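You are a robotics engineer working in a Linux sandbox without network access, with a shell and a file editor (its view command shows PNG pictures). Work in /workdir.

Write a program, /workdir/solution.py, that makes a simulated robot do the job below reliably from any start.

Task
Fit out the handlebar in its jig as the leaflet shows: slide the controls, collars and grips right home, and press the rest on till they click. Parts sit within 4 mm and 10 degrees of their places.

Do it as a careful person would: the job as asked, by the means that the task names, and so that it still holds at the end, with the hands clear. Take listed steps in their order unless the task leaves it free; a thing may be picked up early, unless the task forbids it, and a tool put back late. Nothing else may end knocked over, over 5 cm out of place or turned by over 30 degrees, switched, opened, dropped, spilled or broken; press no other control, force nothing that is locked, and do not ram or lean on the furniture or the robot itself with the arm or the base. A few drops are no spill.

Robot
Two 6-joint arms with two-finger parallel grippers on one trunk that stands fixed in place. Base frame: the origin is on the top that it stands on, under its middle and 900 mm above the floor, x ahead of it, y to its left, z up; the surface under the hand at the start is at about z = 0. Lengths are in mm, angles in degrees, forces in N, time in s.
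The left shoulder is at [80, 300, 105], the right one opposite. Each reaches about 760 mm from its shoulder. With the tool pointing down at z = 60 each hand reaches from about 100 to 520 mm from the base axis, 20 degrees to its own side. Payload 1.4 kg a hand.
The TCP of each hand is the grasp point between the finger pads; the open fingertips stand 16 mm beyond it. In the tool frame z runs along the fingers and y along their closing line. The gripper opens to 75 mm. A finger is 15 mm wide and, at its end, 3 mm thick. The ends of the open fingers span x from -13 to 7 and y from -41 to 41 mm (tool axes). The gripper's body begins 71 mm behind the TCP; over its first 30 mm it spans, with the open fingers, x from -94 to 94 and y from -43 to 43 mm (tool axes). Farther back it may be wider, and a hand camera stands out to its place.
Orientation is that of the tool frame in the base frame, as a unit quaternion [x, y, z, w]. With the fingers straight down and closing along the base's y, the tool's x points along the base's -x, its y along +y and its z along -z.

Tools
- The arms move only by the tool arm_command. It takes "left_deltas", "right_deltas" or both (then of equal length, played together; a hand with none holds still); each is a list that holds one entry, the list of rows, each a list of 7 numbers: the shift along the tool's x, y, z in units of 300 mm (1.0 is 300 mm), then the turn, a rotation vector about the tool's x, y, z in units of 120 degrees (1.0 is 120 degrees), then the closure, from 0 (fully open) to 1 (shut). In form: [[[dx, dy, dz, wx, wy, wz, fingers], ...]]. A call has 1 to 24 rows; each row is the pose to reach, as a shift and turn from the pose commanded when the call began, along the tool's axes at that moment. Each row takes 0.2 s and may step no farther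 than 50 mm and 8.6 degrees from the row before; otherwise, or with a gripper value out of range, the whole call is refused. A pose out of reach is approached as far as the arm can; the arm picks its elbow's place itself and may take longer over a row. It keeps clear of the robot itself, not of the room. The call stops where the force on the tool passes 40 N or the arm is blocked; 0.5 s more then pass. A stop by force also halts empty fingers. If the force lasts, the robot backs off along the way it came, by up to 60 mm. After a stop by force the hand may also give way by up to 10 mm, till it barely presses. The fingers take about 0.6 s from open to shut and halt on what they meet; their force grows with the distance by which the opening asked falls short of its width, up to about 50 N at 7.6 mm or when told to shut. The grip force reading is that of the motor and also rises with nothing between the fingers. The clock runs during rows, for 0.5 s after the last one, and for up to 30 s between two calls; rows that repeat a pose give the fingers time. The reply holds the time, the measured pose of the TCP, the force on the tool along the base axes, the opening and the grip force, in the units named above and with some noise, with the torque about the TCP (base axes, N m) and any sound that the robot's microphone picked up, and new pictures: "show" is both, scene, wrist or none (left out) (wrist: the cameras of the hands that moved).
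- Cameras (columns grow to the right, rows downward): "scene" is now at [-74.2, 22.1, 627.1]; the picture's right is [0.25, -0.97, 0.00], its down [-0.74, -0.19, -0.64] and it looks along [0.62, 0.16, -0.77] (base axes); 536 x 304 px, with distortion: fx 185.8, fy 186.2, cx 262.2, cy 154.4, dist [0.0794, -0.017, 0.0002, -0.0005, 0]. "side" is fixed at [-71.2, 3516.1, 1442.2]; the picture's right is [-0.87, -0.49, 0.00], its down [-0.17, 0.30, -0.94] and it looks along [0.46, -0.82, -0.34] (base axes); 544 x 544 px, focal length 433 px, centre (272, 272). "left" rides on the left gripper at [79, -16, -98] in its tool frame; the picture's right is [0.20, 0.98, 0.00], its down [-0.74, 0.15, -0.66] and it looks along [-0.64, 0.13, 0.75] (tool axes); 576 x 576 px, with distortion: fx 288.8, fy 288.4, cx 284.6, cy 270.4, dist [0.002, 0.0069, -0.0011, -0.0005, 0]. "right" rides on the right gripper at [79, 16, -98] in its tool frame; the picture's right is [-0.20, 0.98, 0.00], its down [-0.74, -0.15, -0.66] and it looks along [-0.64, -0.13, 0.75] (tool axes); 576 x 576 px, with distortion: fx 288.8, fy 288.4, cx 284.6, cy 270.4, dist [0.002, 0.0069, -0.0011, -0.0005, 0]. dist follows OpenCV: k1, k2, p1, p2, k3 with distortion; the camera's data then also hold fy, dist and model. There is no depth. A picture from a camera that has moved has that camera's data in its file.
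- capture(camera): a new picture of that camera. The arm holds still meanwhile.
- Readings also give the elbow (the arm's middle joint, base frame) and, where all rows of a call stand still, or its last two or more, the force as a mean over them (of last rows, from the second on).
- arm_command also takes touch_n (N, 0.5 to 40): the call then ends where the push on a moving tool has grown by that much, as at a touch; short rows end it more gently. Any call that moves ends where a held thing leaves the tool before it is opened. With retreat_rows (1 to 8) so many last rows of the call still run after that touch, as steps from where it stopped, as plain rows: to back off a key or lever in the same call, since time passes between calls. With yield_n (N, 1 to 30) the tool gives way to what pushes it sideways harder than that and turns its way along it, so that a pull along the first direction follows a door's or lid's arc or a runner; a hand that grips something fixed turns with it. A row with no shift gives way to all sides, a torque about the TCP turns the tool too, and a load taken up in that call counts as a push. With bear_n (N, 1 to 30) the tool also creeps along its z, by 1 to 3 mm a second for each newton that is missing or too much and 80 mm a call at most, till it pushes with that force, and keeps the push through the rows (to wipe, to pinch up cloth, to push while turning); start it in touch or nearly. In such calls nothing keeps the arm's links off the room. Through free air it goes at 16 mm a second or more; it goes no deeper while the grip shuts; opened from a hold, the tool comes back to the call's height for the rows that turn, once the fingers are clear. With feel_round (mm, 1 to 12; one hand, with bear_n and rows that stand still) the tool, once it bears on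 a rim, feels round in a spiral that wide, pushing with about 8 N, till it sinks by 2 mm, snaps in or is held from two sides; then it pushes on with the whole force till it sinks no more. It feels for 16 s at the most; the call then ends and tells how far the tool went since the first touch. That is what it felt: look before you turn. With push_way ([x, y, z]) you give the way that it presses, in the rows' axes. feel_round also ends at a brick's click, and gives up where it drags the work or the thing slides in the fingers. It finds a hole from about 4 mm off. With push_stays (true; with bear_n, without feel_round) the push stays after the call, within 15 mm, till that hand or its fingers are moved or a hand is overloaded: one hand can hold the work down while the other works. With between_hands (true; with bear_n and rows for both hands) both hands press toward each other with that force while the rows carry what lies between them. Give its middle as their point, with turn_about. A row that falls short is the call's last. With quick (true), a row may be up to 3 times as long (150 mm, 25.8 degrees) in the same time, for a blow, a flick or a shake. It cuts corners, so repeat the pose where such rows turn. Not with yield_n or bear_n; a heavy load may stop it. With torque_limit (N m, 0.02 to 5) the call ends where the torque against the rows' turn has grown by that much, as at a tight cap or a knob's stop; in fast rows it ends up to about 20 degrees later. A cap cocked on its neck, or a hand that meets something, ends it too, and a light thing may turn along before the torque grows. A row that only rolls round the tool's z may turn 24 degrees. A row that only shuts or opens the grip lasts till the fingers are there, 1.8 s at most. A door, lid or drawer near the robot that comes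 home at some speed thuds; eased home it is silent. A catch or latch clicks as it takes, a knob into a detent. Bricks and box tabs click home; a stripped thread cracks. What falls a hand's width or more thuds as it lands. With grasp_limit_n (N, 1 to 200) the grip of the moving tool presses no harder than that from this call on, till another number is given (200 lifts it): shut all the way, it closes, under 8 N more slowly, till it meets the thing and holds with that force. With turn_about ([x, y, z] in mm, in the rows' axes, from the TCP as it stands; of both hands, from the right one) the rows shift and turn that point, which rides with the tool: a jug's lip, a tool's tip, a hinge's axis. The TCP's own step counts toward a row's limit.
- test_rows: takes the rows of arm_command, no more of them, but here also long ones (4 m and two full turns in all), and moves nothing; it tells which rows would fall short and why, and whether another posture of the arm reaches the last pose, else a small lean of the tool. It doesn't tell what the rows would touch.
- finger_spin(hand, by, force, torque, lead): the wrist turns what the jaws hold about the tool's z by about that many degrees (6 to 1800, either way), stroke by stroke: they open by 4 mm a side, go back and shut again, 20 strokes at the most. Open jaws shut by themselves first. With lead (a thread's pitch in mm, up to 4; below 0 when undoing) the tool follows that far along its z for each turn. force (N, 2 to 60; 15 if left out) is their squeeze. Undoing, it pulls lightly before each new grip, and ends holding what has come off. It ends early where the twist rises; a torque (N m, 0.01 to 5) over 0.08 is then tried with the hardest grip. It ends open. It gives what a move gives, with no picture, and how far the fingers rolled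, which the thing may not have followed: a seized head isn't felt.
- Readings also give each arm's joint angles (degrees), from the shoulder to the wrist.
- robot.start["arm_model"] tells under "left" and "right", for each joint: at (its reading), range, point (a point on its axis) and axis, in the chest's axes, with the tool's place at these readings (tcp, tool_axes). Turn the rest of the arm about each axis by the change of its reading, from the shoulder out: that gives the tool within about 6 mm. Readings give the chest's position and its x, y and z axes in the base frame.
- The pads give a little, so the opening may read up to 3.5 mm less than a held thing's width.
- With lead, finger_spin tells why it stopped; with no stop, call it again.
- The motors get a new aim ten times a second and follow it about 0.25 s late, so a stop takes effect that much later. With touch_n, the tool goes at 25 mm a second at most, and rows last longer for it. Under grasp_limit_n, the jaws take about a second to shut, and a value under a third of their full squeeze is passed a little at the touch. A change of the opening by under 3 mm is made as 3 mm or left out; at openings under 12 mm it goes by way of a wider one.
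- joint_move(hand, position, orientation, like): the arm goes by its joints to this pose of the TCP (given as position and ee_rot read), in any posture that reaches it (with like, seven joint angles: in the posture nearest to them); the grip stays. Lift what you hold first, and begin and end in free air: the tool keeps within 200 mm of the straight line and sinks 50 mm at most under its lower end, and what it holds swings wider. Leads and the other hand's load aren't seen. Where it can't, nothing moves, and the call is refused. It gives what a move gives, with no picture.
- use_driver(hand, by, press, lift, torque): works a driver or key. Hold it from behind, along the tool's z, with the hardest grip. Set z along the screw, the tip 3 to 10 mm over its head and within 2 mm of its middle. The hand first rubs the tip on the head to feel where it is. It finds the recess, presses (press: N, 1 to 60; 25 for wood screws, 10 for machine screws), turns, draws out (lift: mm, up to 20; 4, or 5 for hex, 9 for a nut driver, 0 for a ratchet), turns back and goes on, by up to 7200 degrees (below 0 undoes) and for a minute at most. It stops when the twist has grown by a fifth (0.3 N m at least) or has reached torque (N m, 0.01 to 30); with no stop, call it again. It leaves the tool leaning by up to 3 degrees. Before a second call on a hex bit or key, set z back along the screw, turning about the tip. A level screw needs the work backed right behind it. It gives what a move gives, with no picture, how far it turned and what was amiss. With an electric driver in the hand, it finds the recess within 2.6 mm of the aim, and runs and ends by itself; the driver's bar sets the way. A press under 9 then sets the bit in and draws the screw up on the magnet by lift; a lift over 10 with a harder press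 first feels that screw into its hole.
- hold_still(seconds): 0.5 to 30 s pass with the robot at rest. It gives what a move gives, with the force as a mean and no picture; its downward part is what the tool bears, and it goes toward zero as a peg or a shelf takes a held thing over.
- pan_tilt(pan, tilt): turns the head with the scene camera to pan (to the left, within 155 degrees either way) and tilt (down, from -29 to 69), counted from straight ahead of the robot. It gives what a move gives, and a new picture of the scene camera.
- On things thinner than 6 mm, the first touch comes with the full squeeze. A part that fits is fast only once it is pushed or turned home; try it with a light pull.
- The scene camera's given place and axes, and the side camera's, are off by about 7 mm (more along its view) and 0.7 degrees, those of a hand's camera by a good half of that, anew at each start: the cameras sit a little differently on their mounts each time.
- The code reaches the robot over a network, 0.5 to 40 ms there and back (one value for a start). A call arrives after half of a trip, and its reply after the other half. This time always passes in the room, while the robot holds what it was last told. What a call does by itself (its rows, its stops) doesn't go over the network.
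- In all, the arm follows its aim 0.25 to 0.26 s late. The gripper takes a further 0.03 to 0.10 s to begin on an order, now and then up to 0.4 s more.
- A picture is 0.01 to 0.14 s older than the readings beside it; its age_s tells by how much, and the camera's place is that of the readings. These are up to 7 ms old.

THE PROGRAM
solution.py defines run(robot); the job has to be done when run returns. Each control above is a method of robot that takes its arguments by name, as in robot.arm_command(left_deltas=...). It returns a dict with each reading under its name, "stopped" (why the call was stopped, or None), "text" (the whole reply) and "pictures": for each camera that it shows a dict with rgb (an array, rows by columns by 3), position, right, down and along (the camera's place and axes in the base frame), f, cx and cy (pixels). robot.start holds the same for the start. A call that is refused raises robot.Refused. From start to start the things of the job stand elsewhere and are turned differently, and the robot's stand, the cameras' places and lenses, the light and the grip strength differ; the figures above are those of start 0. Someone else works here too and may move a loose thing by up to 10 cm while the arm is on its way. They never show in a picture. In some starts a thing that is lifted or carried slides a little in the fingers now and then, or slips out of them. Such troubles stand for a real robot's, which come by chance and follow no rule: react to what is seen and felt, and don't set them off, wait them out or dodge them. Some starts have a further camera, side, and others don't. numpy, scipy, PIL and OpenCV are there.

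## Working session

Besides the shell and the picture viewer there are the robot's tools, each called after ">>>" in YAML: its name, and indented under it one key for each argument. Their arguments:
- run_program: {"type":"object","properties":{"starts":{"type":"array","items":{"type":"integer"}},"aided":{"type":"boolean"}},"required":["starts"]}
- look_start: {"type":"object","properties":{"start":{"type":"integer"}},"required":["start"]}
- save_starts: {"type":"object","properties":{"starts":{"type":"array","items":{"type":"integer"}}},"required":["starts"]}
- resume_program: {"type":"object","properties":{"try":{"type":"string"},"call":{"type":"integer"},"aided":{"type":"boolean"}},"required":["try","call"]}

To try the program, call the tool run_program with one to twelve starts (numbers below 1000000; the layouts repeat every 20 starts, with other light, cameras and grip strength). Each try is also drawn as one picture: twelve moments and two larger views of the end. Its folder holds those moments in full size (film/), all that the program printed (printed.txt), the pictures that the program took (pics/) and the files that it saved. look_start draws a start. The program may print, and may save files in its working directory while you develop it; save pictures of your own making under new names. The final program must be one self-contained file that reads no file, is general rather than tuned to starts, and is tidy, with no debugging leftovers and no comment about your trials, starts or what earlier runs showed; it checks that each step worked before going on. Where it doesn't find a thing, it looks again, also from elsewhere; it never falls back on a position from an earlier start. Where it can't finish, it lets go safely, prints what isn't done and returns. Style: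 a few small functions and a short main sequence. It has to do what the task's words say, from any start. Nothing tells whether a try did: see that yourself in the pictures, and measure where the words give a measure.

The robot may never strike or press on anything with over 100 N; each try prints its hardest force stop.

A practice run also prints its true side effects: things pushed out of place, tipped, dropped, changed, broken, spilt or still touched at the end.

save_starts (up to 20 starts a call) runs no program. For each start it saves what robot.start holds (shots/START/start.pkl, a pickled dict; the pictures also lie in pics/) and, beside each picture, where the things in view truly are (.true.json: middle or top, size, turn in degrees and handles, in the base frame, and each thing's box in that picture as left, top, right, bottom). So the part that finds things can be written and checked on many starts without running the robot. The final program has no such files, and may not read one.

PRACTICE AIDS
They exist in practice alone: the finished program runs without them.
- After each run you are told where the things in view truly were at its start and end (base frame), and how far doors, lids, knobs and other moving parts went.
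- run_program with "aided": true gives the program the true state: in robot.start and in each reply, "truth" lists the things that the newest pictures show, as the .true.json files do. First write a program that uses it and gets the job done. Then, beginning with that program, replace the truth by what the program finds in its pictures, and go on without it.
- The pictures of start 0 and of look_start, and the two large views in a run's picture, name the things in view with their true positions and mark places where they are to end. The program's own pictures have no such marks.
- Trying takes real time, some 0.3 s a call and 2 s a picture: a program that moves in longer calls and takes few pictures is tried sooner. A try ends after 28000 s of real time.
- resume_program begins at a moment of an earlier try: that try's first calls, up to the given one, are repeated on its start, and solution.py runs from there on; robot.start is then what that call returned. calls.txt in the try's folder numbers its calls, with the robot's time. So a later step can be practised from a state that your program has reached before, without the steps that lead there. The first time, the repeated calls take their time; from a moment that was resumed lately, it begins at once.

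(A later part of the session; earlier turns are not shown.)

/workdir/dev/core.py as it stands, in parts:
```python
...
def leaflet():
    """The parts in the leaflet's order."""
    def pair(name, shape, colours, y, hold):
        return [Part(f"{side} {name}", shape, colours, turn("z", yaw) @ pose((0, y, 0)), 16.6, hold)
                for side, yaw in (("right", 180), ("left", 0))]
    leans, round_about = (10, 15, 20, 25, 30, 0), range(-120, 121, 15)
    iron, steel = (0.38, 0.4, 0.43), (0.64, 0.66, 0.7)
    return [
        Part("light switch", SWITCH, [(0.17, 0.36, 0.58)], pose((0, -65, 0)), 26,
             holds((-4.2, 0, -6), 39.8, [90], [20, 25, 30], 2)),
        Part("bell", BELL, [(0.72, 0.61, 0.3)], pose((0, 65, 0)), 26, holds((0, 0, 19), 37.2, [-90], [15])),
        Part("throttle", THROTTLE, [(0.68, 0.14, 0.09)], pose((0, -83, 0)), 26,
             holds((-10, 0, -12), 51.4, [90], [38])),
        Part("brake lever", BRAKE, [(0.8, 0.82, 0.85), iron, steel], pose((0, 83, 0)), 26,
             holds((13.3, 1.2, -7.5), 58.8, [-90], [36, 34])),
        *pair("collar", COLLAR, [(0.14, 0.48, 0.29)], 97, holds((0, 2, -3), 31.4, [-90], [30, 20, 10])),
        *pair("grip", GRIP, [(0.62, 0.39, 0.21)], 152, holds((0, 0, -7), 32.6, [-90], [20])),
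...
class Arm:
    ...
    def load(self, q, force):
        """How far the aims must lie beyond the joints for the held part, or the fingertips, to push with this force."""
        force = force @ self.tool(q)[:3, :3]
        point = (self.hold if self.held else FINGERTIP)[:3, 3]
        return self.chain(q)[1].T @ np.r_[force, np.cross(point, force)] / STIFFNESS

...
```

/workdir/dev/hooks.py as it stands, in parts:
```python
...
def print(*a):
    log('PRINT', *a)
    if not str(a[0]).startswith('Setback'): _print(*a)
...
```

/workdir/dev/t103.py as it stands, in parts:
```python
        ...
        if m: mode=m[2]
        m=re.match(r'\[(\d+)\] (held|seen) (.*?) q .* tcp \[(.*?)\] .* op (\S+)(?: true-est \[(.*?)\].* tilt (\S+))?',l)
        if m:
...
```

```bash
cd /workdir && cat > /tmp/a.py <<'E'
import pickle, numpy as np, sys
np.set_printoptions(precision=1, suppress=True, linewidth=200)
run, lo, hi, side = sys.argv[1], int(sys.argv[2]), int(sys.argv[3]), sys.argv[4]
R = pickle.load(open(f'/workdir/runs/{run}/rec.pkl','rb'))['rec']
for i in range(lo-1, hi):
    name, kw, r = R[i]
    rows = kw.get(side+'_deltas')
    print(i+1, name, None if rows is None else len(rows[0]), r['time'], np.array(r[side+'_position']), np.array(r[side+'_force']), np.array(r[side+'_joint angles']), 'aim(prev)-q', np.degrees(r['aims'][side][1]))
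    if rows and len(rows[0])>2 and '-v' in sys.argv:
        print(np.array(rows[0])[:, :6]*[300,300,300,120,120,120])
    t=[t for t in r.get('truth') or [] if 'lamp' in t['name']]
    if t: print('   ', t[0]['centre'], t[0]['tilt'])
E
python /tmp/a.py 043_start162 526 530 left -v
```

```text
526 arm_command 17 1174.0 [374.1 269.9  77.2] [0.6 0.6 2.2] [  2.7  12.    0.  101.1  68.7  70.1 -88.4] aim(prev)-q [-0.1 -0.4 -0.1  0.  -0.1 -0.1]
[[ -16.     1.5    6.5    1.6   -0.7    5.7]
 [ -27.6    1.4   17.2    3.5    0.    11.7]
 [ -39.3    1.1   27.9    5.5    0.6   17.8]
 [ -51.     0.9   38.7    7.5    1.    23.8]
 [ -62.8    0.6   49.5    9.5    1.3   29.9]
 [ -74.6    0.3   60.3   11.7    1.5   35.9]
 [ -86.4   -0.1   71.2   13.8    1.5   41.9]
 [ -94.4   -1.8   80.8   16.7    2.    47.6]
 [-103.8   -2.9   90.8   19.3    2.1   53.3]
 [-115.7   -3.2  101.7   21.7    1.6   59.2]
 [-127.6   -3.6  112.6   24.1    0.9   65.1]
 [-127.    -4.   131.1   25.6    0.7   67.7]
 [-120.7   -3.8  147.8   25.5    0.8   67.5]
 [-116.8   -3.8  158.2   25.5    0.8   67.4]
 [-116.8   -3.8  158.2   25.5    0.8   67.4]
 [-116.8   -3.8  158.2   25.5    0.8   67.4]
 [-116.8   -3.8  158.2   25.5    0.8   67.4]]
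    [379.0, 267.0, 32.0] 0
527 arm_command 2 1174.9 [374.  269.9  77.1] [-0.4 -0.3  0.1] [  2.7  12.    0.  101.1  68.7  70.1 -88.4] aim(prev)-q [-0.1 -0.3 -0.1  0.  -0.1 -0.1]
    [379.0, 267.0, 32.0] 0
528 arm_command 18 1179.2 [374.5 270.   73.4] [ 0.7  0.7 -1.3] [  2.6  11.8   0.  102.2  67.   69.9 -86.5] aim(prev)-q [-0.1 -0.3 -0.1  0.  -0.1 -0.1]
[[ 1.  -0.9 -0.8 -0.5 -0.1 -1.7]
 [ 3.3  0.6  0.2 -1.4 -0.2 -3.7]
 [ 1.8  2.8 -6.1 -1.2  1.6 -3.2]
 [ 1.8  2.8 -6.1 -1.2  1.6 -3.2]
 [-0.4  2.3 -9.4 -3.4 -0.4 -1.4]
 [-0.4  2.3 -9.4 -3.4 -0.4 -1.4]
 [ 1.7  2.8 -6.3 -1.3  1.5 -3.1]
 [ 1.7  2.8 -6.3 -1.3  1.5 -3.1]
 [-0.2  2.4 -9.2 -3.2 -0.3 -1.5]
 [-0.2  2.4 -9.2 -3.2 -0.3 -1.5]
 [ 1.5  2.8 -6.6 -1.5  1.3 -2.9]
 [ 1.5  2.8 -6.6 -1.5  1.3 -2.9]
 [-0.   2.4 -8.9 -3.1 -0.1 -1.6]
 [-0.   2.4 -8.9 -3.1 -0.1 -1.6]
 [ 0.7  2.6 -7.8 -2.3  0.6 -2.2]
 [ 0.7  2.6 -7.8 -2.3  0.6 -2.2]
 [ 0.7  2.6 -7.8 -2.3  0.6 -2.2]
 [ 0.7  2.6 -7.8 -2.3  0.6 -2.2]]
    [379.0, 267.0, 32.0] 0
529 arm_command 11 1181.9 [390.  270.2  48.4] [1.8 0.3 2.9] [  2.5  12.9   0.  106.7  57.6  70.1 -86.5] aim(prev)-q [-0.3 -0.2 -0.4  0.  -0.  -0.1]
[[ 2.1 -1.4  4.   0.5  0.1 -0.2]
 [ 5.1 -2.1  8.3  0.8  0.3 -0.5]
 [ 8.  -2.7 12.6  1.1  0.6 -0.7]
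 [10.6 -2.1 17.1  1.   0.8 -0.7]
 [12.7 -1.5 21.9  1.   0.8 -0.6]
 [14.7 -0.9 26.7  0.9  0.8 -0.6]
 [16.8 -0.4 31.5  0.8  0.9 -0.6]
 [18.9  0.2 36.3  0.7  0.9 -0.6]
 [18.9  0.2 36.3  0.7  0.9 -0.6]
 [18.9  0.2 36.3  0.7  0.9 -0.6]
 [18.9  0.2 36.3  0.7  0.9 -0.6]]
    [390.0, 268.0, 32.0] 42
530 arm_command 2 1182.8 [389.7 270.3  48. ] [ 1.  -0.9  3. ] [  2.5  12.9   0.  106.8  57.6  70.1 -86.5] aim(prev)-q [-0.3  0.1 -0.3  0.3 -0.  -0.1]
    [391.0, 267.0, 32.0] 45
```

```bash
cd /workdir && for r in runs/03[5-9]* runs/04*; do [ -f $r/log.txt ] && grep -A2 "PLAN lamp" $r/log.txt | grep -E "seen lamp|UNSEEN lamp" | sed 's/  */ /g; s/\[ /[/g' | awk -v r=$(basename $r) '{print r, $0}' | sed 's/rel .*tcp/tcp/; s/f \[[^]]*\]//; s/true-est/d/' | cut -c1-130; done | head -70
```

```text
037_start1002 [571] seen lamp q j57 j62 74 tcp [2.2 4.6 43.2]  op 43.8 d [2.9 -1.9 0. ] yaw -90.0 tilt 0
037_start1002 [574] seen lamp q 85 tcp [-0.3 4.6 8.1]  op 43.8 d [2.2 -0.7 -0.3] yaw -90.0 tilt 0
037_start1005 [494] seen lamp q j56 j68 86 tcp [-0.9 4.6 45. ]  op 43.8 d [3.3 -2.2 -0.7] yaw -90.0 tilt 0
037_start1005 [497] seen lamp q 83 tcp [0.7 1.9 11.2]  op 43.8 d [4.9 -3.1 -0.7] yaw -90.0 tilt 0
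037_start1007 [482] seen lamp q j53 j58 89 tcp [-6.5 3.5 43.2]  op 43.7 d [1.6 -0.3 1.1] yaw -90.0 tilt 0
037_start1007 [484] seen lamp q j56 j58 88 tcp [-1.8 3. 42.2]  op 43.7 d [1.4 -1.2 1.2] yaw -90.0 tilt 0
037_start1008 [485] seen lamp q j58 j55 74 tcp [-4. 1.6 43. ]  op 44.1 d [3.1 -1.9 0.6] yaw -90.0 tilt 0
037_start1008 [488] seen lamp q j55 j58 74 tcp [-1.2 1.6 12. ]  op 44.1 d [3.9 -3.3 0.4] yaw -90.0 tilt 0
037_start1010 [500] seen lamp q j57 j56 81 tcp [-4.7 1.2 44.8]  op 44.3 d [2.3 0.8 0.3] yaw -90.0 tilt 0
037_start1010 [502] seen lamp q j55 j59 83 tcp [-2. 1. 42.6]  op 44.3 d [1.7 0.4 -0.1] yaw -90.0 tilt 0
037_start1011 [475] seen lamp q j52 j51 69 tcp [-2.7 4.5 44.8]  op 44.2 d [1.2 -0.6 1.6] yaw -90.0 tilt 0
037_start1011 [478] seen lamp q j52 j72 76 tcp [-2.2 4.4 12.8]  op 44.2 d [1.6 -1.1 -0.3] yaw -90.0 tilt 0
037_start143 [271] seen lamp q 78 tcp [-3.4 9.2 42.6]  op 44.0 d [-1.6 1. 0.8] yaw -90.0 tilt 0
037_start143 [273] seen lamp q j71 74 tcp [0.6 6.3 42.5]  op 44.0 d [-1.7 1.2 0.9] yaw -90.0 tilt 0
037_start144 [277] seen lamp q 73 tcp [-0.8 2.9 43. ]  op 43.9 d [0.8 -1.1 0.2] yaw -90.0 tilt 0
037_start144 [279] seen lamp q 85 tcp [0.5 2.8 10.9]  op 43.9 d [1.4 -1.7 -0.1] yaw -90.0 tilt 0
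037_start145 [252] seen lamp q 74 tcp [0.5 7.6 43.6]  op 43.9 d [0. 1.5 0.6] yaw -90.0 tilt 0
037_start145 [255] seen lamp q 65 tcp [0.8 7.2 12. ]  op 43.9 d [0.8 2.8 1.3] yaw -90.0 tilt 0
037_start146 [261] seen lamp q 73 tcp [-4.2 6.8 43.2]  op 44.0 d [-1. 0.1 1. ] yaw -90.0 tilt 0
037_start146 [264] seen lamp q 78 tcp [0.8 7.5 12.2]  op 44.0 d [-0.8 2.2 1.8] yaw -90.0 tilt 0
037_start147 [283] seen lamp q 52 tcp [-10.8 -0.7 40.7]  op 44.1 d [1.3 0.4 -0.4] yaw -90.0 tilt 12
037_start147 [285] UNSEEN lamp q 40 tcp [-3.4 -0.2 41. ]  op 44.1 d [1.3 0.4 -0.4] yaw -90.0 tilt 12
043_start161 [585] seen lamp q j54 j54 92 tcp [-1.3 -5.5 48.1]  op 44.0 d [2.8 -2.7 -0.3] yaw -90.0 tilt 0
043_start161 [587] seen lamp q j55 j60 89 tcp [-0.3 -4.5 44.6]  op 44.0 d [2.5 -3. -0.5] yaw -90.0 tilt 0
043_start162 [527] seen lamp q j57 j54 74 tcp [-3.7 3.2 44.5]  op 44.2 d [1.2 0.1 1.1] yaw -90.0 tilt 0
043_start162 [530] UNSEEN lamp q j57 j67 32 tcp [11. 1.8 18. ]  op 44.2 d [13.2 0.1 1.1] yaw -96.0 tilt 45
043_start162 [541] UNSEEN lamp q j56 j60 40 tcp [1.8 8.7 43.1]  op 44.2 d [26.2 -0.9 -3.4] yaw -91.0 tilt 90
```

```bash
cd /workdir && for r in 043_start161 039_start150; do echo == $r; grep -n -B7 -E "SETBACK in (reach_for|pick) (the hand does not|the fingers missed)" runs/$r/log.txt | grep -v -E "SETBACK in pick the hand|PRINT|>> " | sed 's/^[0-9]*[-:]//; s/light switch/switch/; s/  */ /g; s/\[ /[/g; s/true-est/d/' | cut -c1-170; done; grep -h "PRINT Setback" runs/03[3-7]*/log.txt runs/04[0-3]*/log.txt | sed 's/^\[[0-9]*\] //' | sort | uniq -c | sort -rn | head -30; grep -h Setback runs/038*/printed.txt | sort | uniq -c
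```

```text
== 043_start161
[28] TEXT joint F [0.2, -0.7, -1.0] [-2.0, -1.8, -0.5]
[29] seen switch q j60 j61 70 rel [135.8 95.2 -55.2 0.1 -0.1 0.8] tcp [-9. -2.1 48.3] f [-0.7 -1.4 -1.3] op 56.1 d [-0.5 1.8 -0.2] yaw -90.0 tilt 0
[31] seen switch q j67 70 rel [136.3 95.3 -55. -0. -0.1 0.5] tcp [1.3 -2.5 56. ] f [-0.7 -0.1 0.6] op 56.1 d [-1. 1.7 -0.4] yaw -90.0 tilt 0
[33] seen switch q j64 j65 78 rel [135.8 96.2 -55.4 0.2 -0.1 0.4] tcp [-1.3 -6.1 47.1] f [-1.3 -2. -0.5] op 56.1 d [-0.6 0.8 -0. ] yaw -90.0 tilt 0
[36] seen switch q 63 rel [135.3 99.2 -53.5 0.5 -0.4 0.9] tcp [-4.5 -9.6 3.3] f [3.9 4.6 1.1] op 56.1 d [0. -2.2 -1.9] yaw -90.0 tilt 0
[38] seen switch q 60 rel [135.2 99.2 -53.7 0.6 -0.2 0.8] tcp [-3.7 -7.9 1.5] f [4.3 4. 1.7] op 56.1 d [0.1 -2.2 -1.7] yaw -90.0 tilt 0
[40] seen switch q 59 rel [135.2 98.9 -53.3 0.5 -0.2 0.8] tcp [-3.4 -7.2 -2. ] f [-1.3 -1.3 -1.6] op 56.1 d [0.1 -1.9 -2.1] yaw -90.0 tilt 0
[40] SETBACK in reach_for the hand does not get to the switch
-
[45] seen switch q j64 j65 47 rel [130.2 97.3 -55.5 -0.1 -0.3 1.2] tcp [-3.3 -11.1 28.3] f [-0.1 0.5 -1.4] op 56.1 d [1.1 -0.3 0.1] yaw -90.0 tilt 14
[47] seen switch q j64 j69 49 rel [129.9 96.4 -55.1 0.1 -0.4 0.5] tcp [-3.1 -8.8 30.1] f [-2.1 -2.1 -0.7] op 56.1 d [1.4 0.6 -0.3] yaw -90.0 tilt 14
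[49] seen switch q j54 j56 50 rel [130.2 97.9 -55.7 0.2 -0.2 1.2] tcp [-5.3 -9.2 35.9] f [0.6 1.1 -0.9] op 56.1 d [1. -0.9 0.3] yaw -90.0 tilt 14
[52] TEXT joint F [0.0, 0.0, 0.3] [0.5, 0.0, 0.6]
[53] seen switch q 53 rel [131.7 97.8 -55. 0.2 -0.3 1.3] tcp [-0.6 -5.7 12.1] f [-0.5 0.2 0.2] op 56.1 d [-0.5 -0.8 -0.4] yaw -90.0 tilt 14
[55] seen switch q 52 rel [130.9 99.9 -54.2 -0. -0.3 1. ] tcp [-0.2 -6.1 11.7] f [5.6 4.5 2.3] op 55.8 d [0.3 -2.9 -1.2] yaw -90.0 tilt 13
[57] seen switch q j65 50 rel [129.9 97.9 -55.6 0.2 -0.1 1.2] tcp [-0.7 -5.5 13.4] f [-1.5 -1.2 -1.1] op 56.1 d [1.4 -0.9 0.2] yaw -90.0 tilt 14
[57] SETBACK in reach_for the hand does not get to the switch
== 039_start150
[24] TODO {'bell': 68.80078399299117, 'brake lever': 38.5178452369595, 'right signal': 86.82845437066032}
[24] PLAN bell left t 47.7 lean 15 yaw [-89, -90] 37.2 merit 0.70 
[26] seen bell q j76 72 rel [127.9 77.2 -55.7 0.1 0.1 0.2] tcp [0.8 3.6 62.8] f [-4.1 1.4 -1.4] op 53.0 d [0.2 -0.2 -0.7] yaw -90.0 tilt 0
[29] seen bell q 74 rel [128.2 79.1 -56.4 -0.1 -0.1 0.7] tcp [-1.4 2.6 32.7] f [0. 0.6 1.6] op 53.0 d [-0.1 -2.2 -0.1] yaw -90.0 tilt 0
[31] seen bell q 77 rel [129. 79.3 -55.5 -0.2 -0.2 0.8] tcp [-1.1 3.1 30.7] f [2.7 -1.9 0.1] op 53.0 d [-0.9 -2.3 -0.9] yaw -90.0 tilt 0
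[33] seen bell q 73 rel [128.4 79.6 -55.7 -0.1 -0. 0.7] tcp [-1.1 2.6 30.8] f [-0.5 -0.1 -0.7] op 53.0 d [-0.3 -2.6 -0.7] yaw -90.0 tilt 0
[34] SETBACK in pick the fingers missed the bell
-
[148] PLAN right signal left t 387.6 lean 30 yaw [-75, -75] 19.2 merit 0.96 
[151] seen right signal q 59 rel [71.1 -173.2 -76.5 -0. 0. -0. ] tcp [-0.2 13.9 57.6] f [-3.5 4. -1.8] op 31.6 d [0.1 3.2 -0.6] yaw -90.0 tilt 0
[153] seen right signal q 59 rel [70.3 -176.4 -76.2 -0. -0. -0. ] tcp [2.9 11.3 58.2] f [-1. 1.7 -0.7] op 31.6 d [0.9 6.4 -0.9] yaw -90.0 tilt 0
[155] seen right signal q 72 rel [71.2 -176. -76.4 -0.1 -0. -0. ] tcp [-0.9 8.9 52.1] f [2.8 -3.6 1.6] op 31.6 d [0. 6. -0.7] yaw -90.0 tilt 0
[158] seen right signal q 65 rel [71.2 -176.1 -75.8 -0.1 -0. -0. ] tcp [-2.7 9.3 23.3] f [-2.6 2.8 -1.5] op 31.6 d [0. 6.1 -1.3] yaw -90.0 tilt 0
[160] seen right signal q 65 rel [70.7 -176.4 -76. -0.1 0. -0. ] tcp [-0.5 5.6 30.6] f [-3. 2.4 -1.4] op 31.6 d [0.5 6.4 -1.1] yaw -90.0 tilt 0
[162] seen right signal q 67 rel [69.6 -176. -76.3 -0.1 -0.1 -0. ] tcp [0.6 3.8 31.2] f [-0.8 1.8 -0.6] op 31.6 d [1.6 6. -0.8] yaw -90.0 tilt 0
[162] SETBACK in reach_for the hand does not get to the right signal
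     22 PRINT Setback: dropped on purpose.
     11 PRINT Setback: the light switch is not where it was.
      7 PRINT Setback: the hand was stopped.
      4 PRINT Setback: the right collar is not home.
      4 PRINT Setback: the hand does not get to the light switch.
      1 PRINT Setback: there is no room to take the lamp.
      1 PRINT Setback: the lamp is not where it was.
      1 PRINT Setback: the key is not home.
      1 PRINT Setback: the key does not click.
      1 PRINT Setback: the hand does not get to the left signal.
      1 PRINT Setback: the hand does not get to the lamp.
      1 PRINT Setback: the hand does not get to the brake lever.
      1 PRINT Setback: the fingers missed the right end cap.
      1 PRINT Setback: the fingers missed the key.
      1 PRINT Setback: the fingers missed the bell.
      1 PRINT Setback: the cover has been moved.
      3 Setback: the brake lever is not where it was.
      1 Setback: the hand does not get to the left signal.
      1 Setback: the hand does not get to the light switch.
      2 Setback: the hand met something on its way.
      2 Setback: the hand was stopped.
      2 Setback: the throttle does not go on.
      2 Setback: there is no room to take the brake lever.
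```

```bash
cd /workdir && cat > dev/aq.py <<'E'
import pickle, numpy as np, sys
np.set_printoptions(precision=1, suppress=True, linewidth=200)
run, lo, hi, side = sys.argv[1], int(sys.argv[2]), int(sys.argv[3]), sys.argv[4]
R = pickle.load(open(f'/workdir/runs/{run}/rec.pkl','rb'))['rec']
for i in range(lo-1, hi):
    name, kw, r = R[i]
    rows = kw.get(side+'_deltas'); q = np.array(r[side+'_joint angles'])[[0,1,3,4,5,6]]
    aim, sag = R[i+1][2]['aims'][side]
    if rows is not None and len(rows[0]) == 2: continue
    print(i+1, name[:5], None if rows is None else len(rows[0]), np.array(r[side+'_position']), 'q', q, 'aim-q', np.degrees(aim)-q, 'sag', np.degrees(sag), 'F', np.array(r[side+'_force']))
E
python dev/aq.py 043_start161 24 42 right | sed 's/  */ /g; s/\[ /[/g'; grep -l "does not get to the light switch" runs/03[3-9]*/log.txt runs/04*/log.txt runs/038*/printed.txt
```

```text
24 arm_c None [219.6 -327.4 178.2] q [-13.8 -28.2 112.7 80.1 78.1 -31.9] aim-q [0. 0. 0. 0. 0. -0.] sag [-0.4 0. -0.3 0.1 -0.1 -0.6] F [-1. -0.2 -2.2]
25 arm_c None [219.8 -327.3 178.3] q [-13.8 -28.2 112.6 80.1 78.1 -31.9] aim-q [0. 0. 0.1 0. 0. -0. ] sag [-0.4 0. -0.3 0.1 -0.1 -0.6] F [-0.2 0.6 -2. ]
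26 arm_c 24 [378.6 94.5 79.8] q [48.7 61.5 20.9 85.5 72.7 -43.6] aim-q [-0.2 4.3 -5.9 2.2 -0.2 -0.6] sag [-0.4 0. -0.3 0.1 -0.1 -0.6] F [-2.2 -3.4 -0.2]
28 joint None [380.9 96.1 86.6] q [48.7 61.5 19.3 85.8 72.7 -43.6] aim-q [0.1 0. 1. -0.3 0. -0.1] sag [-0.4 0. -0.3 0.1 -0.1 -0.6] F [-2. -1.8 -0.5]
30 arm_c 21 [391.2 93.4 92.4] q [47.6 62.4 16.2 86.6 72.4 -45.1] aim-q [-0.1 1.2 0.4 0.4 -0.3 -0.1] sag [-0.2 0.3 0. 0.2 -0.2 -0.3] F [-1.1 -0.6 0.9]
32 arm_c 23 [388.4 90.6 82.7] q [47.6 62.8 17.7 86.6 72.4 -45. ] aim-q [-0. 0.8 -0.1 0.5 -0.2 0.1] sag [-0.1 0.6 0. 0.4 -0.2 -0.1] F [-2.3 -2.4 1. ]
34 arm_c 21 [386.7 92.3 82.9] q [47.8 63. 17.1 86.9 72.3 -44.3] aim-q [-0.1 1. 0.4 0.3 -0.3 -0.2] sag [-0.1 0.8 0.2 0.4 -0.2 -0.2] F [-2.1 -1. 0.9]
35 arm_c 12 [385.7 90.5 41.5] q [47.8 57.7 37.2 74. 72.2 -44.9] aim-q [0.1 -2. 2.6 -1.5 -0.9 -0.4] sag [-0.1 0.5 0.5 0.1 -0.2 -0.2] F [4.1 3.7 2. ]
37 arm_c 5 [386.3 92.6 39.9] q [47.9 57.6 37.9 73. 72.3 -44.7] aim-q [0.4 -1.8 1.2 -0.9 0.4 0.8] sag [-0.1 0.2 0.5 0.1 -0.2 -0.2] F [4.9 3.9 -0.2]
39 arm_c 20 [387.3 92.7 36.1] q [47.9 57.7 38.4 72.4 72.3 -44.6] aim-q [0.1 -0.7 -0.1 0.3 -0.4 0. ] sag [0. -0.1 0.2 0.2 -0.3 -0.1] F [-1.5 -1.1 -2.3]
41 joint None [387.6 92.4 36. ] q [47.8 57.7 38.5 72.3 72.4 -44.6] aim-q [0.1 -0. -0.1 0.1 -0.1 0. ] sag [0. -0.1 0.2 0.2 -0.3 -0.1] F [-0.5 -0.6 -0.3]
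42 arm_c 3 [387.6 92.4 36. ] q [47.8 57.7 38.5 72.3 72.4 -44.6] aim-q [0.1 -0. -0.1 0.1 -0.1 0. ] sag [0. -0.1 0.2 0.2 -0.3 -0.1] F [-0.3 0.3 -1.1]
runs/037_start1008/log.txt
runs/037_start1010/log.txt
runs/043_start161/log.txt
runs/038_start1019/printed.txt
```

```bash
cd /workdir && cat > dev/t120.py <<'E'
import pickle, numpy as np, sys, glob
np.set_printoptions(precision=2, suppress=True, linewidth=200)
def friction(q): return np.array([0.35, 0.85 + 0.75 * np.sin(np.radians(q[1])), 0.9, 0.75, 0.78, 0.75])
for run in sorted(glob.glob('/workdir/runs/037_start10*') + glob.glob('/workdir/runs/043*')):
    R = pickle.load(open(run + '/rec.pkl', 'rb'))['rec']; out = []
    for side in ('right', 'left'):
        rows_, prev = [[] for _ in range(6)], None
        for i in range(len(R) - 1):
            name, kw, r = R[i]
            if side + '_joint angles' not in r: continue
            q = np.array(r[side + '_joint angles'])[[0, 1, 3, 4, 5, 6]]
            rows = kw.get(side + '_deltas')
            if rows is not None and prev is not None and 5 < len(rows[0]) < 14 and not r['stopped'] and np.allclose(rows[0][-1], rows[0][-4]) and r[side + '_opening'] > 15 and R[i][2][side + '_gripper_force'] < 3:
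                aim, sag = R[i + 1][2]['aims'][side]; lag = np.degrees(aim) - q
                for j in range(6):
                    if abs(q[j] - prev[j]) > 1.5: rows_[j].append((np.sign(q[j] - prev[j]) * friction(q)[j], lag[j], q[1]))
            prev = q
        res = []
        for j in range(6):
            A = np.array(rows_[j]); 
            if len(A) < 4: res.append((np.nan, np.nan, np.nan)); continue
            X = np.c_[A[:, 0], np.ones(len(A))]; w = np.ones(len(A))
            for _ in range(6):
                c = np.linalg.solve((X.T * w) @ X + np.diag([1e-3, 0.3]), (X.T * w) @ A[:, 1]); e = A[:, 1] - X @ c; w = 1 / (1 + (e / 0.2) ** 2)
            res.append((c[0], c[1], np.median(abs(e))))
        res = np.array(res); out.append(f"{side[0]} k {res[:5,0]} b {res[1:4,1]}")
    print(run[-8:], *out)
E
python dev/t120.py | sed 's/  */ /g; s/\[ /[/g'
```

```text
tart1002 r k [0.94 0.98 1.1 1.24 1.03] b [0.13 -0.17 -0.06] l k [0.95 0.63 1.19 1.18 0.94] b [0.08 -0.13 -0.02]
tart1005 r k [0.72 0.91 1.02 1.25 1.03] b [0.01 -0.11 -0.11] l k [1.3 0.52 1.01 1.16 0.44] b [0.16 -0.14 -0.02]
tart1007 r k [0.59 1.12 1.16 1.03 1.25] b [-0.11 -0.15 -0.11] l k [0.88 0.67 1.08 1.14 0.75] b [0.04 -0.16 0.03]
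tart1008 r k [0.99 1.08 1. 1.05 0.98] b [0.02 -0.23 0.03] l k [0.97 0.82 1.08 0.91 0.92] b [0.29 -0.24 -0.04]
tart1010 r k [0.83 1.14 1.33 1.09 1.34] b [-0.07 -0.1 -0.05] l k [1.33 0.78 1.22 0.94 0.97] b [0.04 -0.25 0.05]
tart1011 r k [-0.08 1. 1.04 0.97 1. ] b [0.02 -0.14 -0.03] l k [0.74 0.59 1.11 1.19 0.74] b [0.18 -0.06 -0.12]
start161 r k [1.33 1.18 0.98 1.17 1.25] b [0.1 -0.39 -0.16] l k [1.25 0.67 1.05 0.98 1. ] b [0.02 -0.11 -0.05]
start162 r k [1.32 1.34 1.06 1.18 1.21] b [-0.1 -0. -0.14] l k [0.54 0.82 1.13 1.15 1. ] b [0.07 -0.16 -0.01]
start163 r k [1.14 1.2 0.94 1.08 1.12] b [0.01 -0.12 0. ] l k [0.89 1.07 1.11 1.07 0.86] b [-0.14 0.1 0.02]
start164 r k [0.47 0.87 0.96 1.21 0.84] b [-0.18 -0.17 -0.04] l k [1.21 0.58 0.94 1.05 0.87] b [0.11 -0.24 -0.03]
start165 r k [0.99 1.14 1.01 1.1 1. ] b [0.01 -0.06 -0.07] l k [1.23 0.81 1.06 1.09 0.94] b [0.1 -0.2 0.12]
```

```bash
cd /workdir && cat > dev/t121.py <<'E'
import pickle, numpy as np, sys, glob
np.set_printoptions(precision=2, suppress=True, linewidth=200)
D = []
for n, run in enumerate(sorted(glob.glob('/workdir/runs/03[5-7]_start*') + glob.glob('/workdir/runs/043*'))):
    try: R = pickle.load(open(run + '/rec.pkl', 'rb'))['rec']
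    except Exception: continue
    for side in ('right', 'left'):
        prev = None
        for i in range(len(R) - 1):
            name, kw, r = R[i]
            if side + '_joint angles' not in r: continue
            q = np.array(r[side + '_joint angles'])[[0, 1, 3, 4, 5, 6]]
            rows = kw.get(side + '_deltas')
            if rows is not None and prev is not None and 5 < len(rows[0]) < 14 and not r['stopped'] and np.allclose(rows[0][-1], rows[0][-4]) and r[side + '_opening'] > 15 and R[i][2][side + '_gripper_force'] < 3:
                aim, sag = R[i + 1][2]['aims'][side]; lag = np.degrees(aim) - q
                p = np.array(r[side + '_position']); reach = np.hypot(p[0] - 80, abs(p[1] - (300 if side == 'left' else -300)))
                D.append(np.r_[n, side == 'left', q, q - prev, lag, reach])
            prev = q
D = np.array(D); np.save('/tmp/fr.npy', D); print(D.shape)
for j in (0, 1, 2, 3):
    print('joint', j)
    m = abs(D[:, 8 + j]) > 1.5; A = D[m]; s = np.sign(A[:, 8 + j]); lag = A[:, 14 + j]
    for lo, hi in ((-40, 0), (0, 12), (12, 25), (25, 35), (35, 45), (45, 55), (55, 70)):
        k = (A[:, 3] >= lo) & (A[:, 3] < hi)
        f = lambda x: f"{np.median(x):5.2f}±{np.median(abs(x - np.median(x))) * 1.48:4.2f} ({len(x)})" if len(x) else '-'
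        if k.sum() > 5: print('  q1', lo, hi, 'reach', int(np.median(A[k, -1])), 'fwd', f(lag[k & (s > 0)]), 'back', f(lag[k & (s < 0)]), 'model %.2f' % (0.85 + 0.75 * np.sin(np.radians(np.median(A[k, 3])))) if j == 1 else '')
E
python dev/t121.py
```

```text
(1072, 21)
joint 0
  q1 -40 0 reach 172 fwd  0.36±0.31 (149) back -0.34±0.31 (334) 
  q1 0 12 reach 303 fwd  0.36±0.16 (27) back -0.36±0.03 (10) 
joint 1
  q1 -40 0 reach 173 fwd  0.58±0.32 (227) back -0.44±0.53 (317) model 0.60
  q1 0 12 reach 297 fwd  0.84±0.23 (65) back -1.06±0.28 (15) model 0.94
  q1 12 25 reach 311 fwd  0.96±0.20 (19) back -1.29±0.00 (1) model 1.03
  q1 25 35 reach 411 fwd  1.25±0.09 (6) back - model 1.24
  q1 35 45 reach 499 fwd  1.44±0.17 (2) back -1.79±0.38 (8) model 1.35
  q1 45 55 reach 505 fwd  1.29±0.75 (7) back -1.73±0.61 (14) model 1.44
joint 2
  q1 -40 0 reach 174 fwd  0.85±0.31 (425) back -1.11±0.22 (287) 
  q1 0 12 reach 304 fwd  0.75±0.31 (48) back -1.10±0.29 (90) 
  q1 12 25 reach 311 fwd  0.67±0.33 (35) back -1.13±0.22 (22) 
  q1 25 35 reach 409 fwd - back -1.13±0.12 (9) 
  q1 35 45 reach 499 fwd  0.47±0.49 (11) back -1.88±0.16 (4) 
  q1 45 55 reach 505 fwd  0.60±0.61 (20) back -0.80±1.33 (12) 
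  q1 55 70 reach 498 fwd  1.72±0.42 (3) back -1.02±0.48 (3) 
joint 3
  q1 -40 0 reach 179 fwd  0.78±0.21 (311) back -0.91±0.31 (378) 
  q1 0 12 reach 304 fwd  0.80±0.20 (77) back -0.79±0.30 (69) 
  q1 12 25 reach 310 fwd  0.83±0.26 (22) back -0.87±0.24 (37) 
  q1 25 35 reach 409 fwd  0.80±0.22 (9) back - 
  q1 35 45 reach 499 fwd  1.21±0.52 (4) back -0.57±0.31 (11) 
  q1 45 55 reach 505 fwd  1.13±0.56 (9) back -0.88±0.43 (20) 
```

```bash
cd /workdir && grep -h "PLAN light" runs/03[5-7]*/log.txt runs/043*/log.txt | sed 's/^\[[0-9]*\] //; s/t [0-9.]* lean/lean/' | sort | uniq -c | sort -rn | head -20; cat dev/t104.py | head -40; cat dev/sim.py | head -90
```

```text
      2 PLAN light switch right lean 20 yaw [90, 90] 39.8 merit 0.04 
      2 PLAN light switch right lean 20 yaw [90, 90] 39.8 merit 0.03 
      2 PLAN light switch right lean 20 yaw [90, 90] 39.8 merit 0.02 
      1 PLAN light switch right lean 30 yaw [99, 90] 39.8 merit 0.47 
      1 PLAN light switch right lean 30 yaw [99, 90] 39.8 merit 0.06 
      1 PLAN light switch right lean 30 yaw [91, 90] 39.8 merit 0.01 
      1 PLAN light switch right lean 30 yaw [102, 90] 39.8 merit 0.01 
      1 PLAN light switch right lean 25 yaw [99, 90] 39.8 merit 0.01 
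      1 PLAN light switch right lean 25 yaw [98, 90] 39.8 merit 0.58 
      1 PLAN light switch right lean 25 yaw [98, 90] 39.8 merit 0.08 
      1 PLAN light switch right lean 25 yaw [91, 90] 39.8 merit 0.02 
      1 PLAN light switch right lean 25 yaw [91, 90] 39.8 merit 0.01 
      1 PLAN light switch right lean 25 yaw [88, 90] 39.8 merit 0.00 
      1 PLAN light switch right lean 25 yaw [102, 90] 39.8 merit 0.00 
      1 PLAN light switch right lean 20 yaw [98, 90] 39.8 merit 0.68 
      1 PLAN light switch right lean 20 yaw [98, 90] 39.8 merit 0.09 
      1 PLAN light switch right lean 20 yaw [98, 90] 39.8 merit 0.01 
      1 PLAN light switch right lean 20 yaw [91, 90] 39.8 merit 0.07 
      1 PLAN light switch right lean 20 yaw [91, 90] 39.8 merit 0.00 
      1 PLAN light switch right lean 20 yaw [90, 90] 39.8 merit 0.06 
# clearances of candidate holds
import pickle,sys,os
exec(open('/workdir/dev/core.py').read())
np.set_printoptions(precision=1,suppress=True,linewidth=200)
KNOWN=eval(open('/workdir/dev/hooks.py').read().split('KNOWN = ')[1].split('}')[0]+'}')
class R: start=pickle.load(open('/workdir/shots/0/start.pkl','rb')); Refused=Exception
parts=leaflet(); arms={s:Arm(R,s,parts) for s in ('right','left')}
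for a in arms.values(): a.base=pose((-250,-70,TABLE))
def stage(name):
    k=[p.name for p in parts].index(name)
    for i,p in enumerate(parts):
        p.pose=p.at_rest() if i<k else pose(np.r_[np.subtract(KNOWN[p.name],(250,70)),0],p.home[:3,:3])@p.lying
    return parts[k]
def detail(arm,T,op,tree):
    out=[]
    for sh,at in hand(op)+[(CAMERA,arm.mount)]:
        P=carry(T@at,sh.skin); out.append(min(tree.query(P)[0].min(),(P[:,2]-MAT).min(),before_leaflet(P).min()))
    return np.array(out)
def show(name,side,hs,tag=''):
    p=stage(name); arm=arms[side]; tree=obstacles(parts,p)
    for hold,w in hs:
        s,e=p.pose@hold,p.home@hold
        print(name,tag,'tip',(hold@FINGERTIP)[:3,3],'lean %d'%round(np.degrees(np.arccos(-hold[2,2]))),'| pick',detail(arm,s,gape(w,p.slack),tree),'lee %.0f'%arm.leeway(s),'| home',detail(arm,e,w-1,tree),detail(arm,e,gape(w,10),tree)[:2],'lee %.0f'%arm.leeway(e,p.way*28*p.clicks))
if __name__=='__main__': exec(sys.argv[1])
# offline kinematic stand-in: perfect arm, no pictures; checks planning only.  usage: sim.py exp [start]
import pickle,time,sys,os
os.chdir('/tmp')
exec(open('/workdir/dev/core.py').read())
class R:
    start=pickle.load(open('/workdir/shots/%s/start.pkl'%(sys.argv[2] if len(sys.argv)>2 else 0),'rb')); Refused=Exception
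_course=Arm.course; ROWS=[0]; N=[0]
def course(s,path,pace,force=np.zeros(3),shake=0):
    c=_course(s,path,pace,force,shake); s.next=np.array(path[-1]); P=[s.chain(a)[0] for a in [s.aim,*c]]; ROWS[0]+=len(c)+5; N[0]+=1+len(c)//22
    st=np.array([between(A,B) for A,B in zip(P,P[1:])]); assert norm(st[:,:3],axis=1).max()<50 and norm(st[:,3:],axis=1).max()<0.15,st
    m=np.degrees(np.minimum(c-s.limits[:,0],s.limits[:,1]-c).min(0))
    if m.min()<0.1: print('   AT LIMIT',m,force)
    if norm(force)==36 and VERB: print('   36N load deg',np.degrees(s.load(s.next,force)),'margin',m)
    if np.ndim(pace) and VERB: print('   travel',s.side,len(c),'rows top',max(s.tool(q)[2,3] for q in path).round(),'to',s.tool(s.next)[:3,3],round(s.leeway(s.tool(s.next))))
    s.f=norm(force); return c
Arm.course=course; VERB='-v' in sys.argv
def play(courses,wait=0,**o):
    for a,c in courses.items():
        a.aim=c[-1]; a.q=getattr(a,'next',a.q); a.opening=a.asked or max(a.width-1.5,0)
        if a.work and getattr(a,'f',0)>=30 and ('-p' not in sys.argv or not a.width): a.work.heard=1
class View:
    def __init__(s,arm): ROWS[0]+=4; N[0]+=1; s.camera=arm.tool()@arm.mount
    def measure(s,shape,guess,*a): return guess,1
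    def shown(s,*a): return 1
def stand(s): ROWS[0]+=4; N[0]+=1; s.aim=s.q
Arm.stand=stand
def see_jig(*a): pass
def has_caught(*a): return True
def find_jig(arm,view): arm.base=pose((-250,-70,TABLE)); arm.located=True
def find(p,*a): p.pose=pose(np.r_[np.subtract(KNOWN[p.name],(250,70)),0],p.home[:3,:3])@p.lying; return True
exec(open('/workdir/dev/hooks.py').read()); exec(open(f'/workdir/dev/{sys.argv[1]}.py').read())
def log(*a):
    if a[0] in('PLAN','SETBACK in'): _print('t%.0f n%d'%(ROWS[0]*0.2,N[0]),*a)
t0=time.time(); experiment(R); print('sim s',ROWS[0]*0.2,'calls',N[0],'cpu',time.time()-t0)
```

```bash
cd /workdir && export OMP_NUM_THREADS=1 OPENBLAS_NUM_THREADS=1 && python dev/t104.py "
a=arms['right']
for yaw in (90,):
  for lean in (15,20,25,30,35,40,45):
   for z in (-6,):
    hs=holds((-4.2,0,z),39.8,[yaw],[lean],2); show('light switch','right',hs)
    p=stage('light switch'); s=p.pose@hs[0][0]
    print('     q pick',np.degrees(a.joints(s)),'hover',np.degrees(a.joints(shifted(s,UP*32))),'hover24',np.degrees(a.joints(shifted(s,UP*24)))[2].round(1),'lee hover %.1f'%a.leeway(shifted(s,UP*32)), 'entry lee %.1f'%a.leeway(shifted(p.home@hs[0][0],-p.way*(p.entry+15))))
" | sed 's/  */ /g; s/\[ /[/g'
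```

```text
light switch tip [-4.2 0. -6. ] lean 15 | pick [2.9 4.5 12. 37.3] lee 0 | home [8.7 0.8 58.6 61.9] [14.1 6. ] lee 20
 q pick [50.5 68.7 13.8 86.7 79. -38.2] hover [50.4 68.6 7.3 86.9 79. -38.2] hover24 10.2 lee hover -23.1 entry lee 22.5
light switch tip [-4.2 0. -6. ] lean 20 | pick [2.2 4.1 11.6 36.5] lee 8 | home [8.9 1.6 55.9 52.1] [14.2 6.2] lee 21
 q pick [49.3 54.6 41.8 69.4 75.6 -38.6] hover [49.3 59.3 25.4 81.1 75.6 -38.6] hover24 31.3 lee hover 3.5 entry lee 24.3
light switch tip [-4.2 0. -6. ] lean 25 | pick [0.9 3.6 9.9 38. ] lee 11 | home [9.1 2.5 52.7 41.8] [14.4 6.4] lee 23
 q pick [48. 48. 54.6 59.4 72.2 -38.7] hover [48. 49.1 45.4 67.6 72.2 -38.7] hover24 48.0 lee hover 8.5 entry lee 25.8
light switch tip [-4.2 0. -6. ] lean 30 | pick [0.4 3. 8.2 40.2] lee 13 | home [9.4 3.1 49. 31.1] [14.6 6.8] lee 24
 q pick [46.8 43.1 64.4 50.8 68.6 -38.5] hover [46.8 43.1 57.2 58. 68.6 -38.5] hover24 59.2 lee hover 11.4 entry lee 27.2
light switch tip [-4.2 0. -6. ] lean 35 | pick [0.3 2.4 5. 43. ] lee 15 | home [9.8 3.6 44.8 20.1] [14.8 7. ] lee 25
 q pick [45.5 39.2 72.8 42.6 65. -38.1] hover [45.5 38.5 66.6 49.5 65. -38.1] hover24 68.3 lee hover 13.8 entry lee 28.2
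light switch tip [-4.2 0. -6. ] lean 40 | pick [0.4 1.7 1.9 43.1] lee 17 | home [10.2 4.4 40.1 9.2] [15.1 7.3] lee 27
 q pick [44.2 35.9 80.2 34.6 61.4 -37.4] hover [44.2 34.7 74.8 41.2 61.4 -37.4] hover24 76.3 lee hover 15.8 entry lee 28.9
light switch tip [-4.2 0. -6. ] lean 45 | pick [0.6 0.9 1.7 31.6] lee 19 | home [10.4 4.5 35.1 1.5] [15.4 7.7] lee 28
 q pick [42.9 33.3 86.9 26.5 57.7 -36.4] hover [42.9 31.6 82.1 33. 57.7 -36.4] hover24 83.4 lee hover 17.7 entry lee 29.2
```

```bash
cd /workdir && export OMP_NUM_THREADS=1 OPENBLAS_NUM_THREADS=1 && cat dev/t116.py dev/t117.py && timeout 200 python dev/t116.py 043_start163 0 -a | sed 's/  */ /g; s/\[ /[/g' | cut -c1-170 | head -50
```

```text
# replay of a planner state: t116.py run index
import sys,time; args=sys.argv[1:]; sys.argv=['x']; exec(open('/workdir/dev/t104.py').read().split("if __name__")[0])
def load(run,i):
    st=pickle.load(open(f'/workdir/runs/{run}/states.pkl','rb'))[i]
    for q in parts: vars(q).update(st['parts'][q.name]); q.shunned=[]
    arm=arms[st['side']]; arm.base,arm.flaws,arm.mount=st['base'],st['flaws'],st['mount']
    return arm,next(q for q in parts if q.name==st['name'])
def d(arm,T,op,tree): return 'yaw %d lean %d roll %d gaps %s motor %.0f lee %.0f/%.0f'%(np.degrees(np.arctan2(-T[0,1],T[1,1])),np.degrees(np.arctan2(-T[2,0],-T[2,2])),np.degrees(np.arcsin(T[2,1])),detail(arm,T,op,tree),min(motor_gap(arm,T),99),arm.leeway(T),arm.leeway(shifted(T,UP*HOVER)))
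if args:
    arm,p=load(args[0],int(args[1])); tree=obstacles(parts,p); ch=p.choices(); print(p.name,len(ch),'taken_at',p.taken_at[:3,3])
    for k,(h,w) in enumerate(ch):
        T=p.pose@h; op=gape(w,p.slack)
        if room(arm,T,UP*HOVER,op,tree,0,5)>0 or k<len(p.holds):
            G=p.stood(p.taken_at,h)@h
            print(k,'w %.0f'%w,d(arm,T,op,tree),'|',d(arm,G,op,tree))
    if '-a' in args:
        for k,(h,w) in enumerate(ch): print(k,'w %.0f'%w,d(arm,p.pose@h,gape(w,p.slack),tree))
# plan for recorded planner states: t117.py run:index ...
import sys; specs=sys.argv[1:]; sys.argv=['x']; exec(open('/workdir/dev/t116.py').read())
for sp in specs:
    run,i=sp.split(':'); arm,p=load(run,int(i)); t0=time.time(); m,rank,goal=plan_hold(arm,p,parts); h,w=p.choices()[rank]; tree=obstacles(parts,p); op=gape(w,p.slack)
    print(sp,p.name,'m %.4f'%m,'rank',rank,len(p.choices()),'w %.1f'%w,'DIRECT' if goal is p.home else goal[:3,3],'t %.0f'%(time.time()-t0)); print('   ',d(arm,p.pose@h,op,tree),'\n   ',d(arm,goal@h,op,tree),'tip',(h@FINGERTIP)[:3,3],flush=True)
brake lever 49 taken_at [42.8 220.4 -56. ]Traceback (most recent call last):
  File "/workdir/dev/t116.py", line 13, in <module>
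    if room(arm,T,UP*HOVER,op,tree,0,5)>0 or k<len(p.holds):
       ^^^^
NameError: name 'room' is not defined
```

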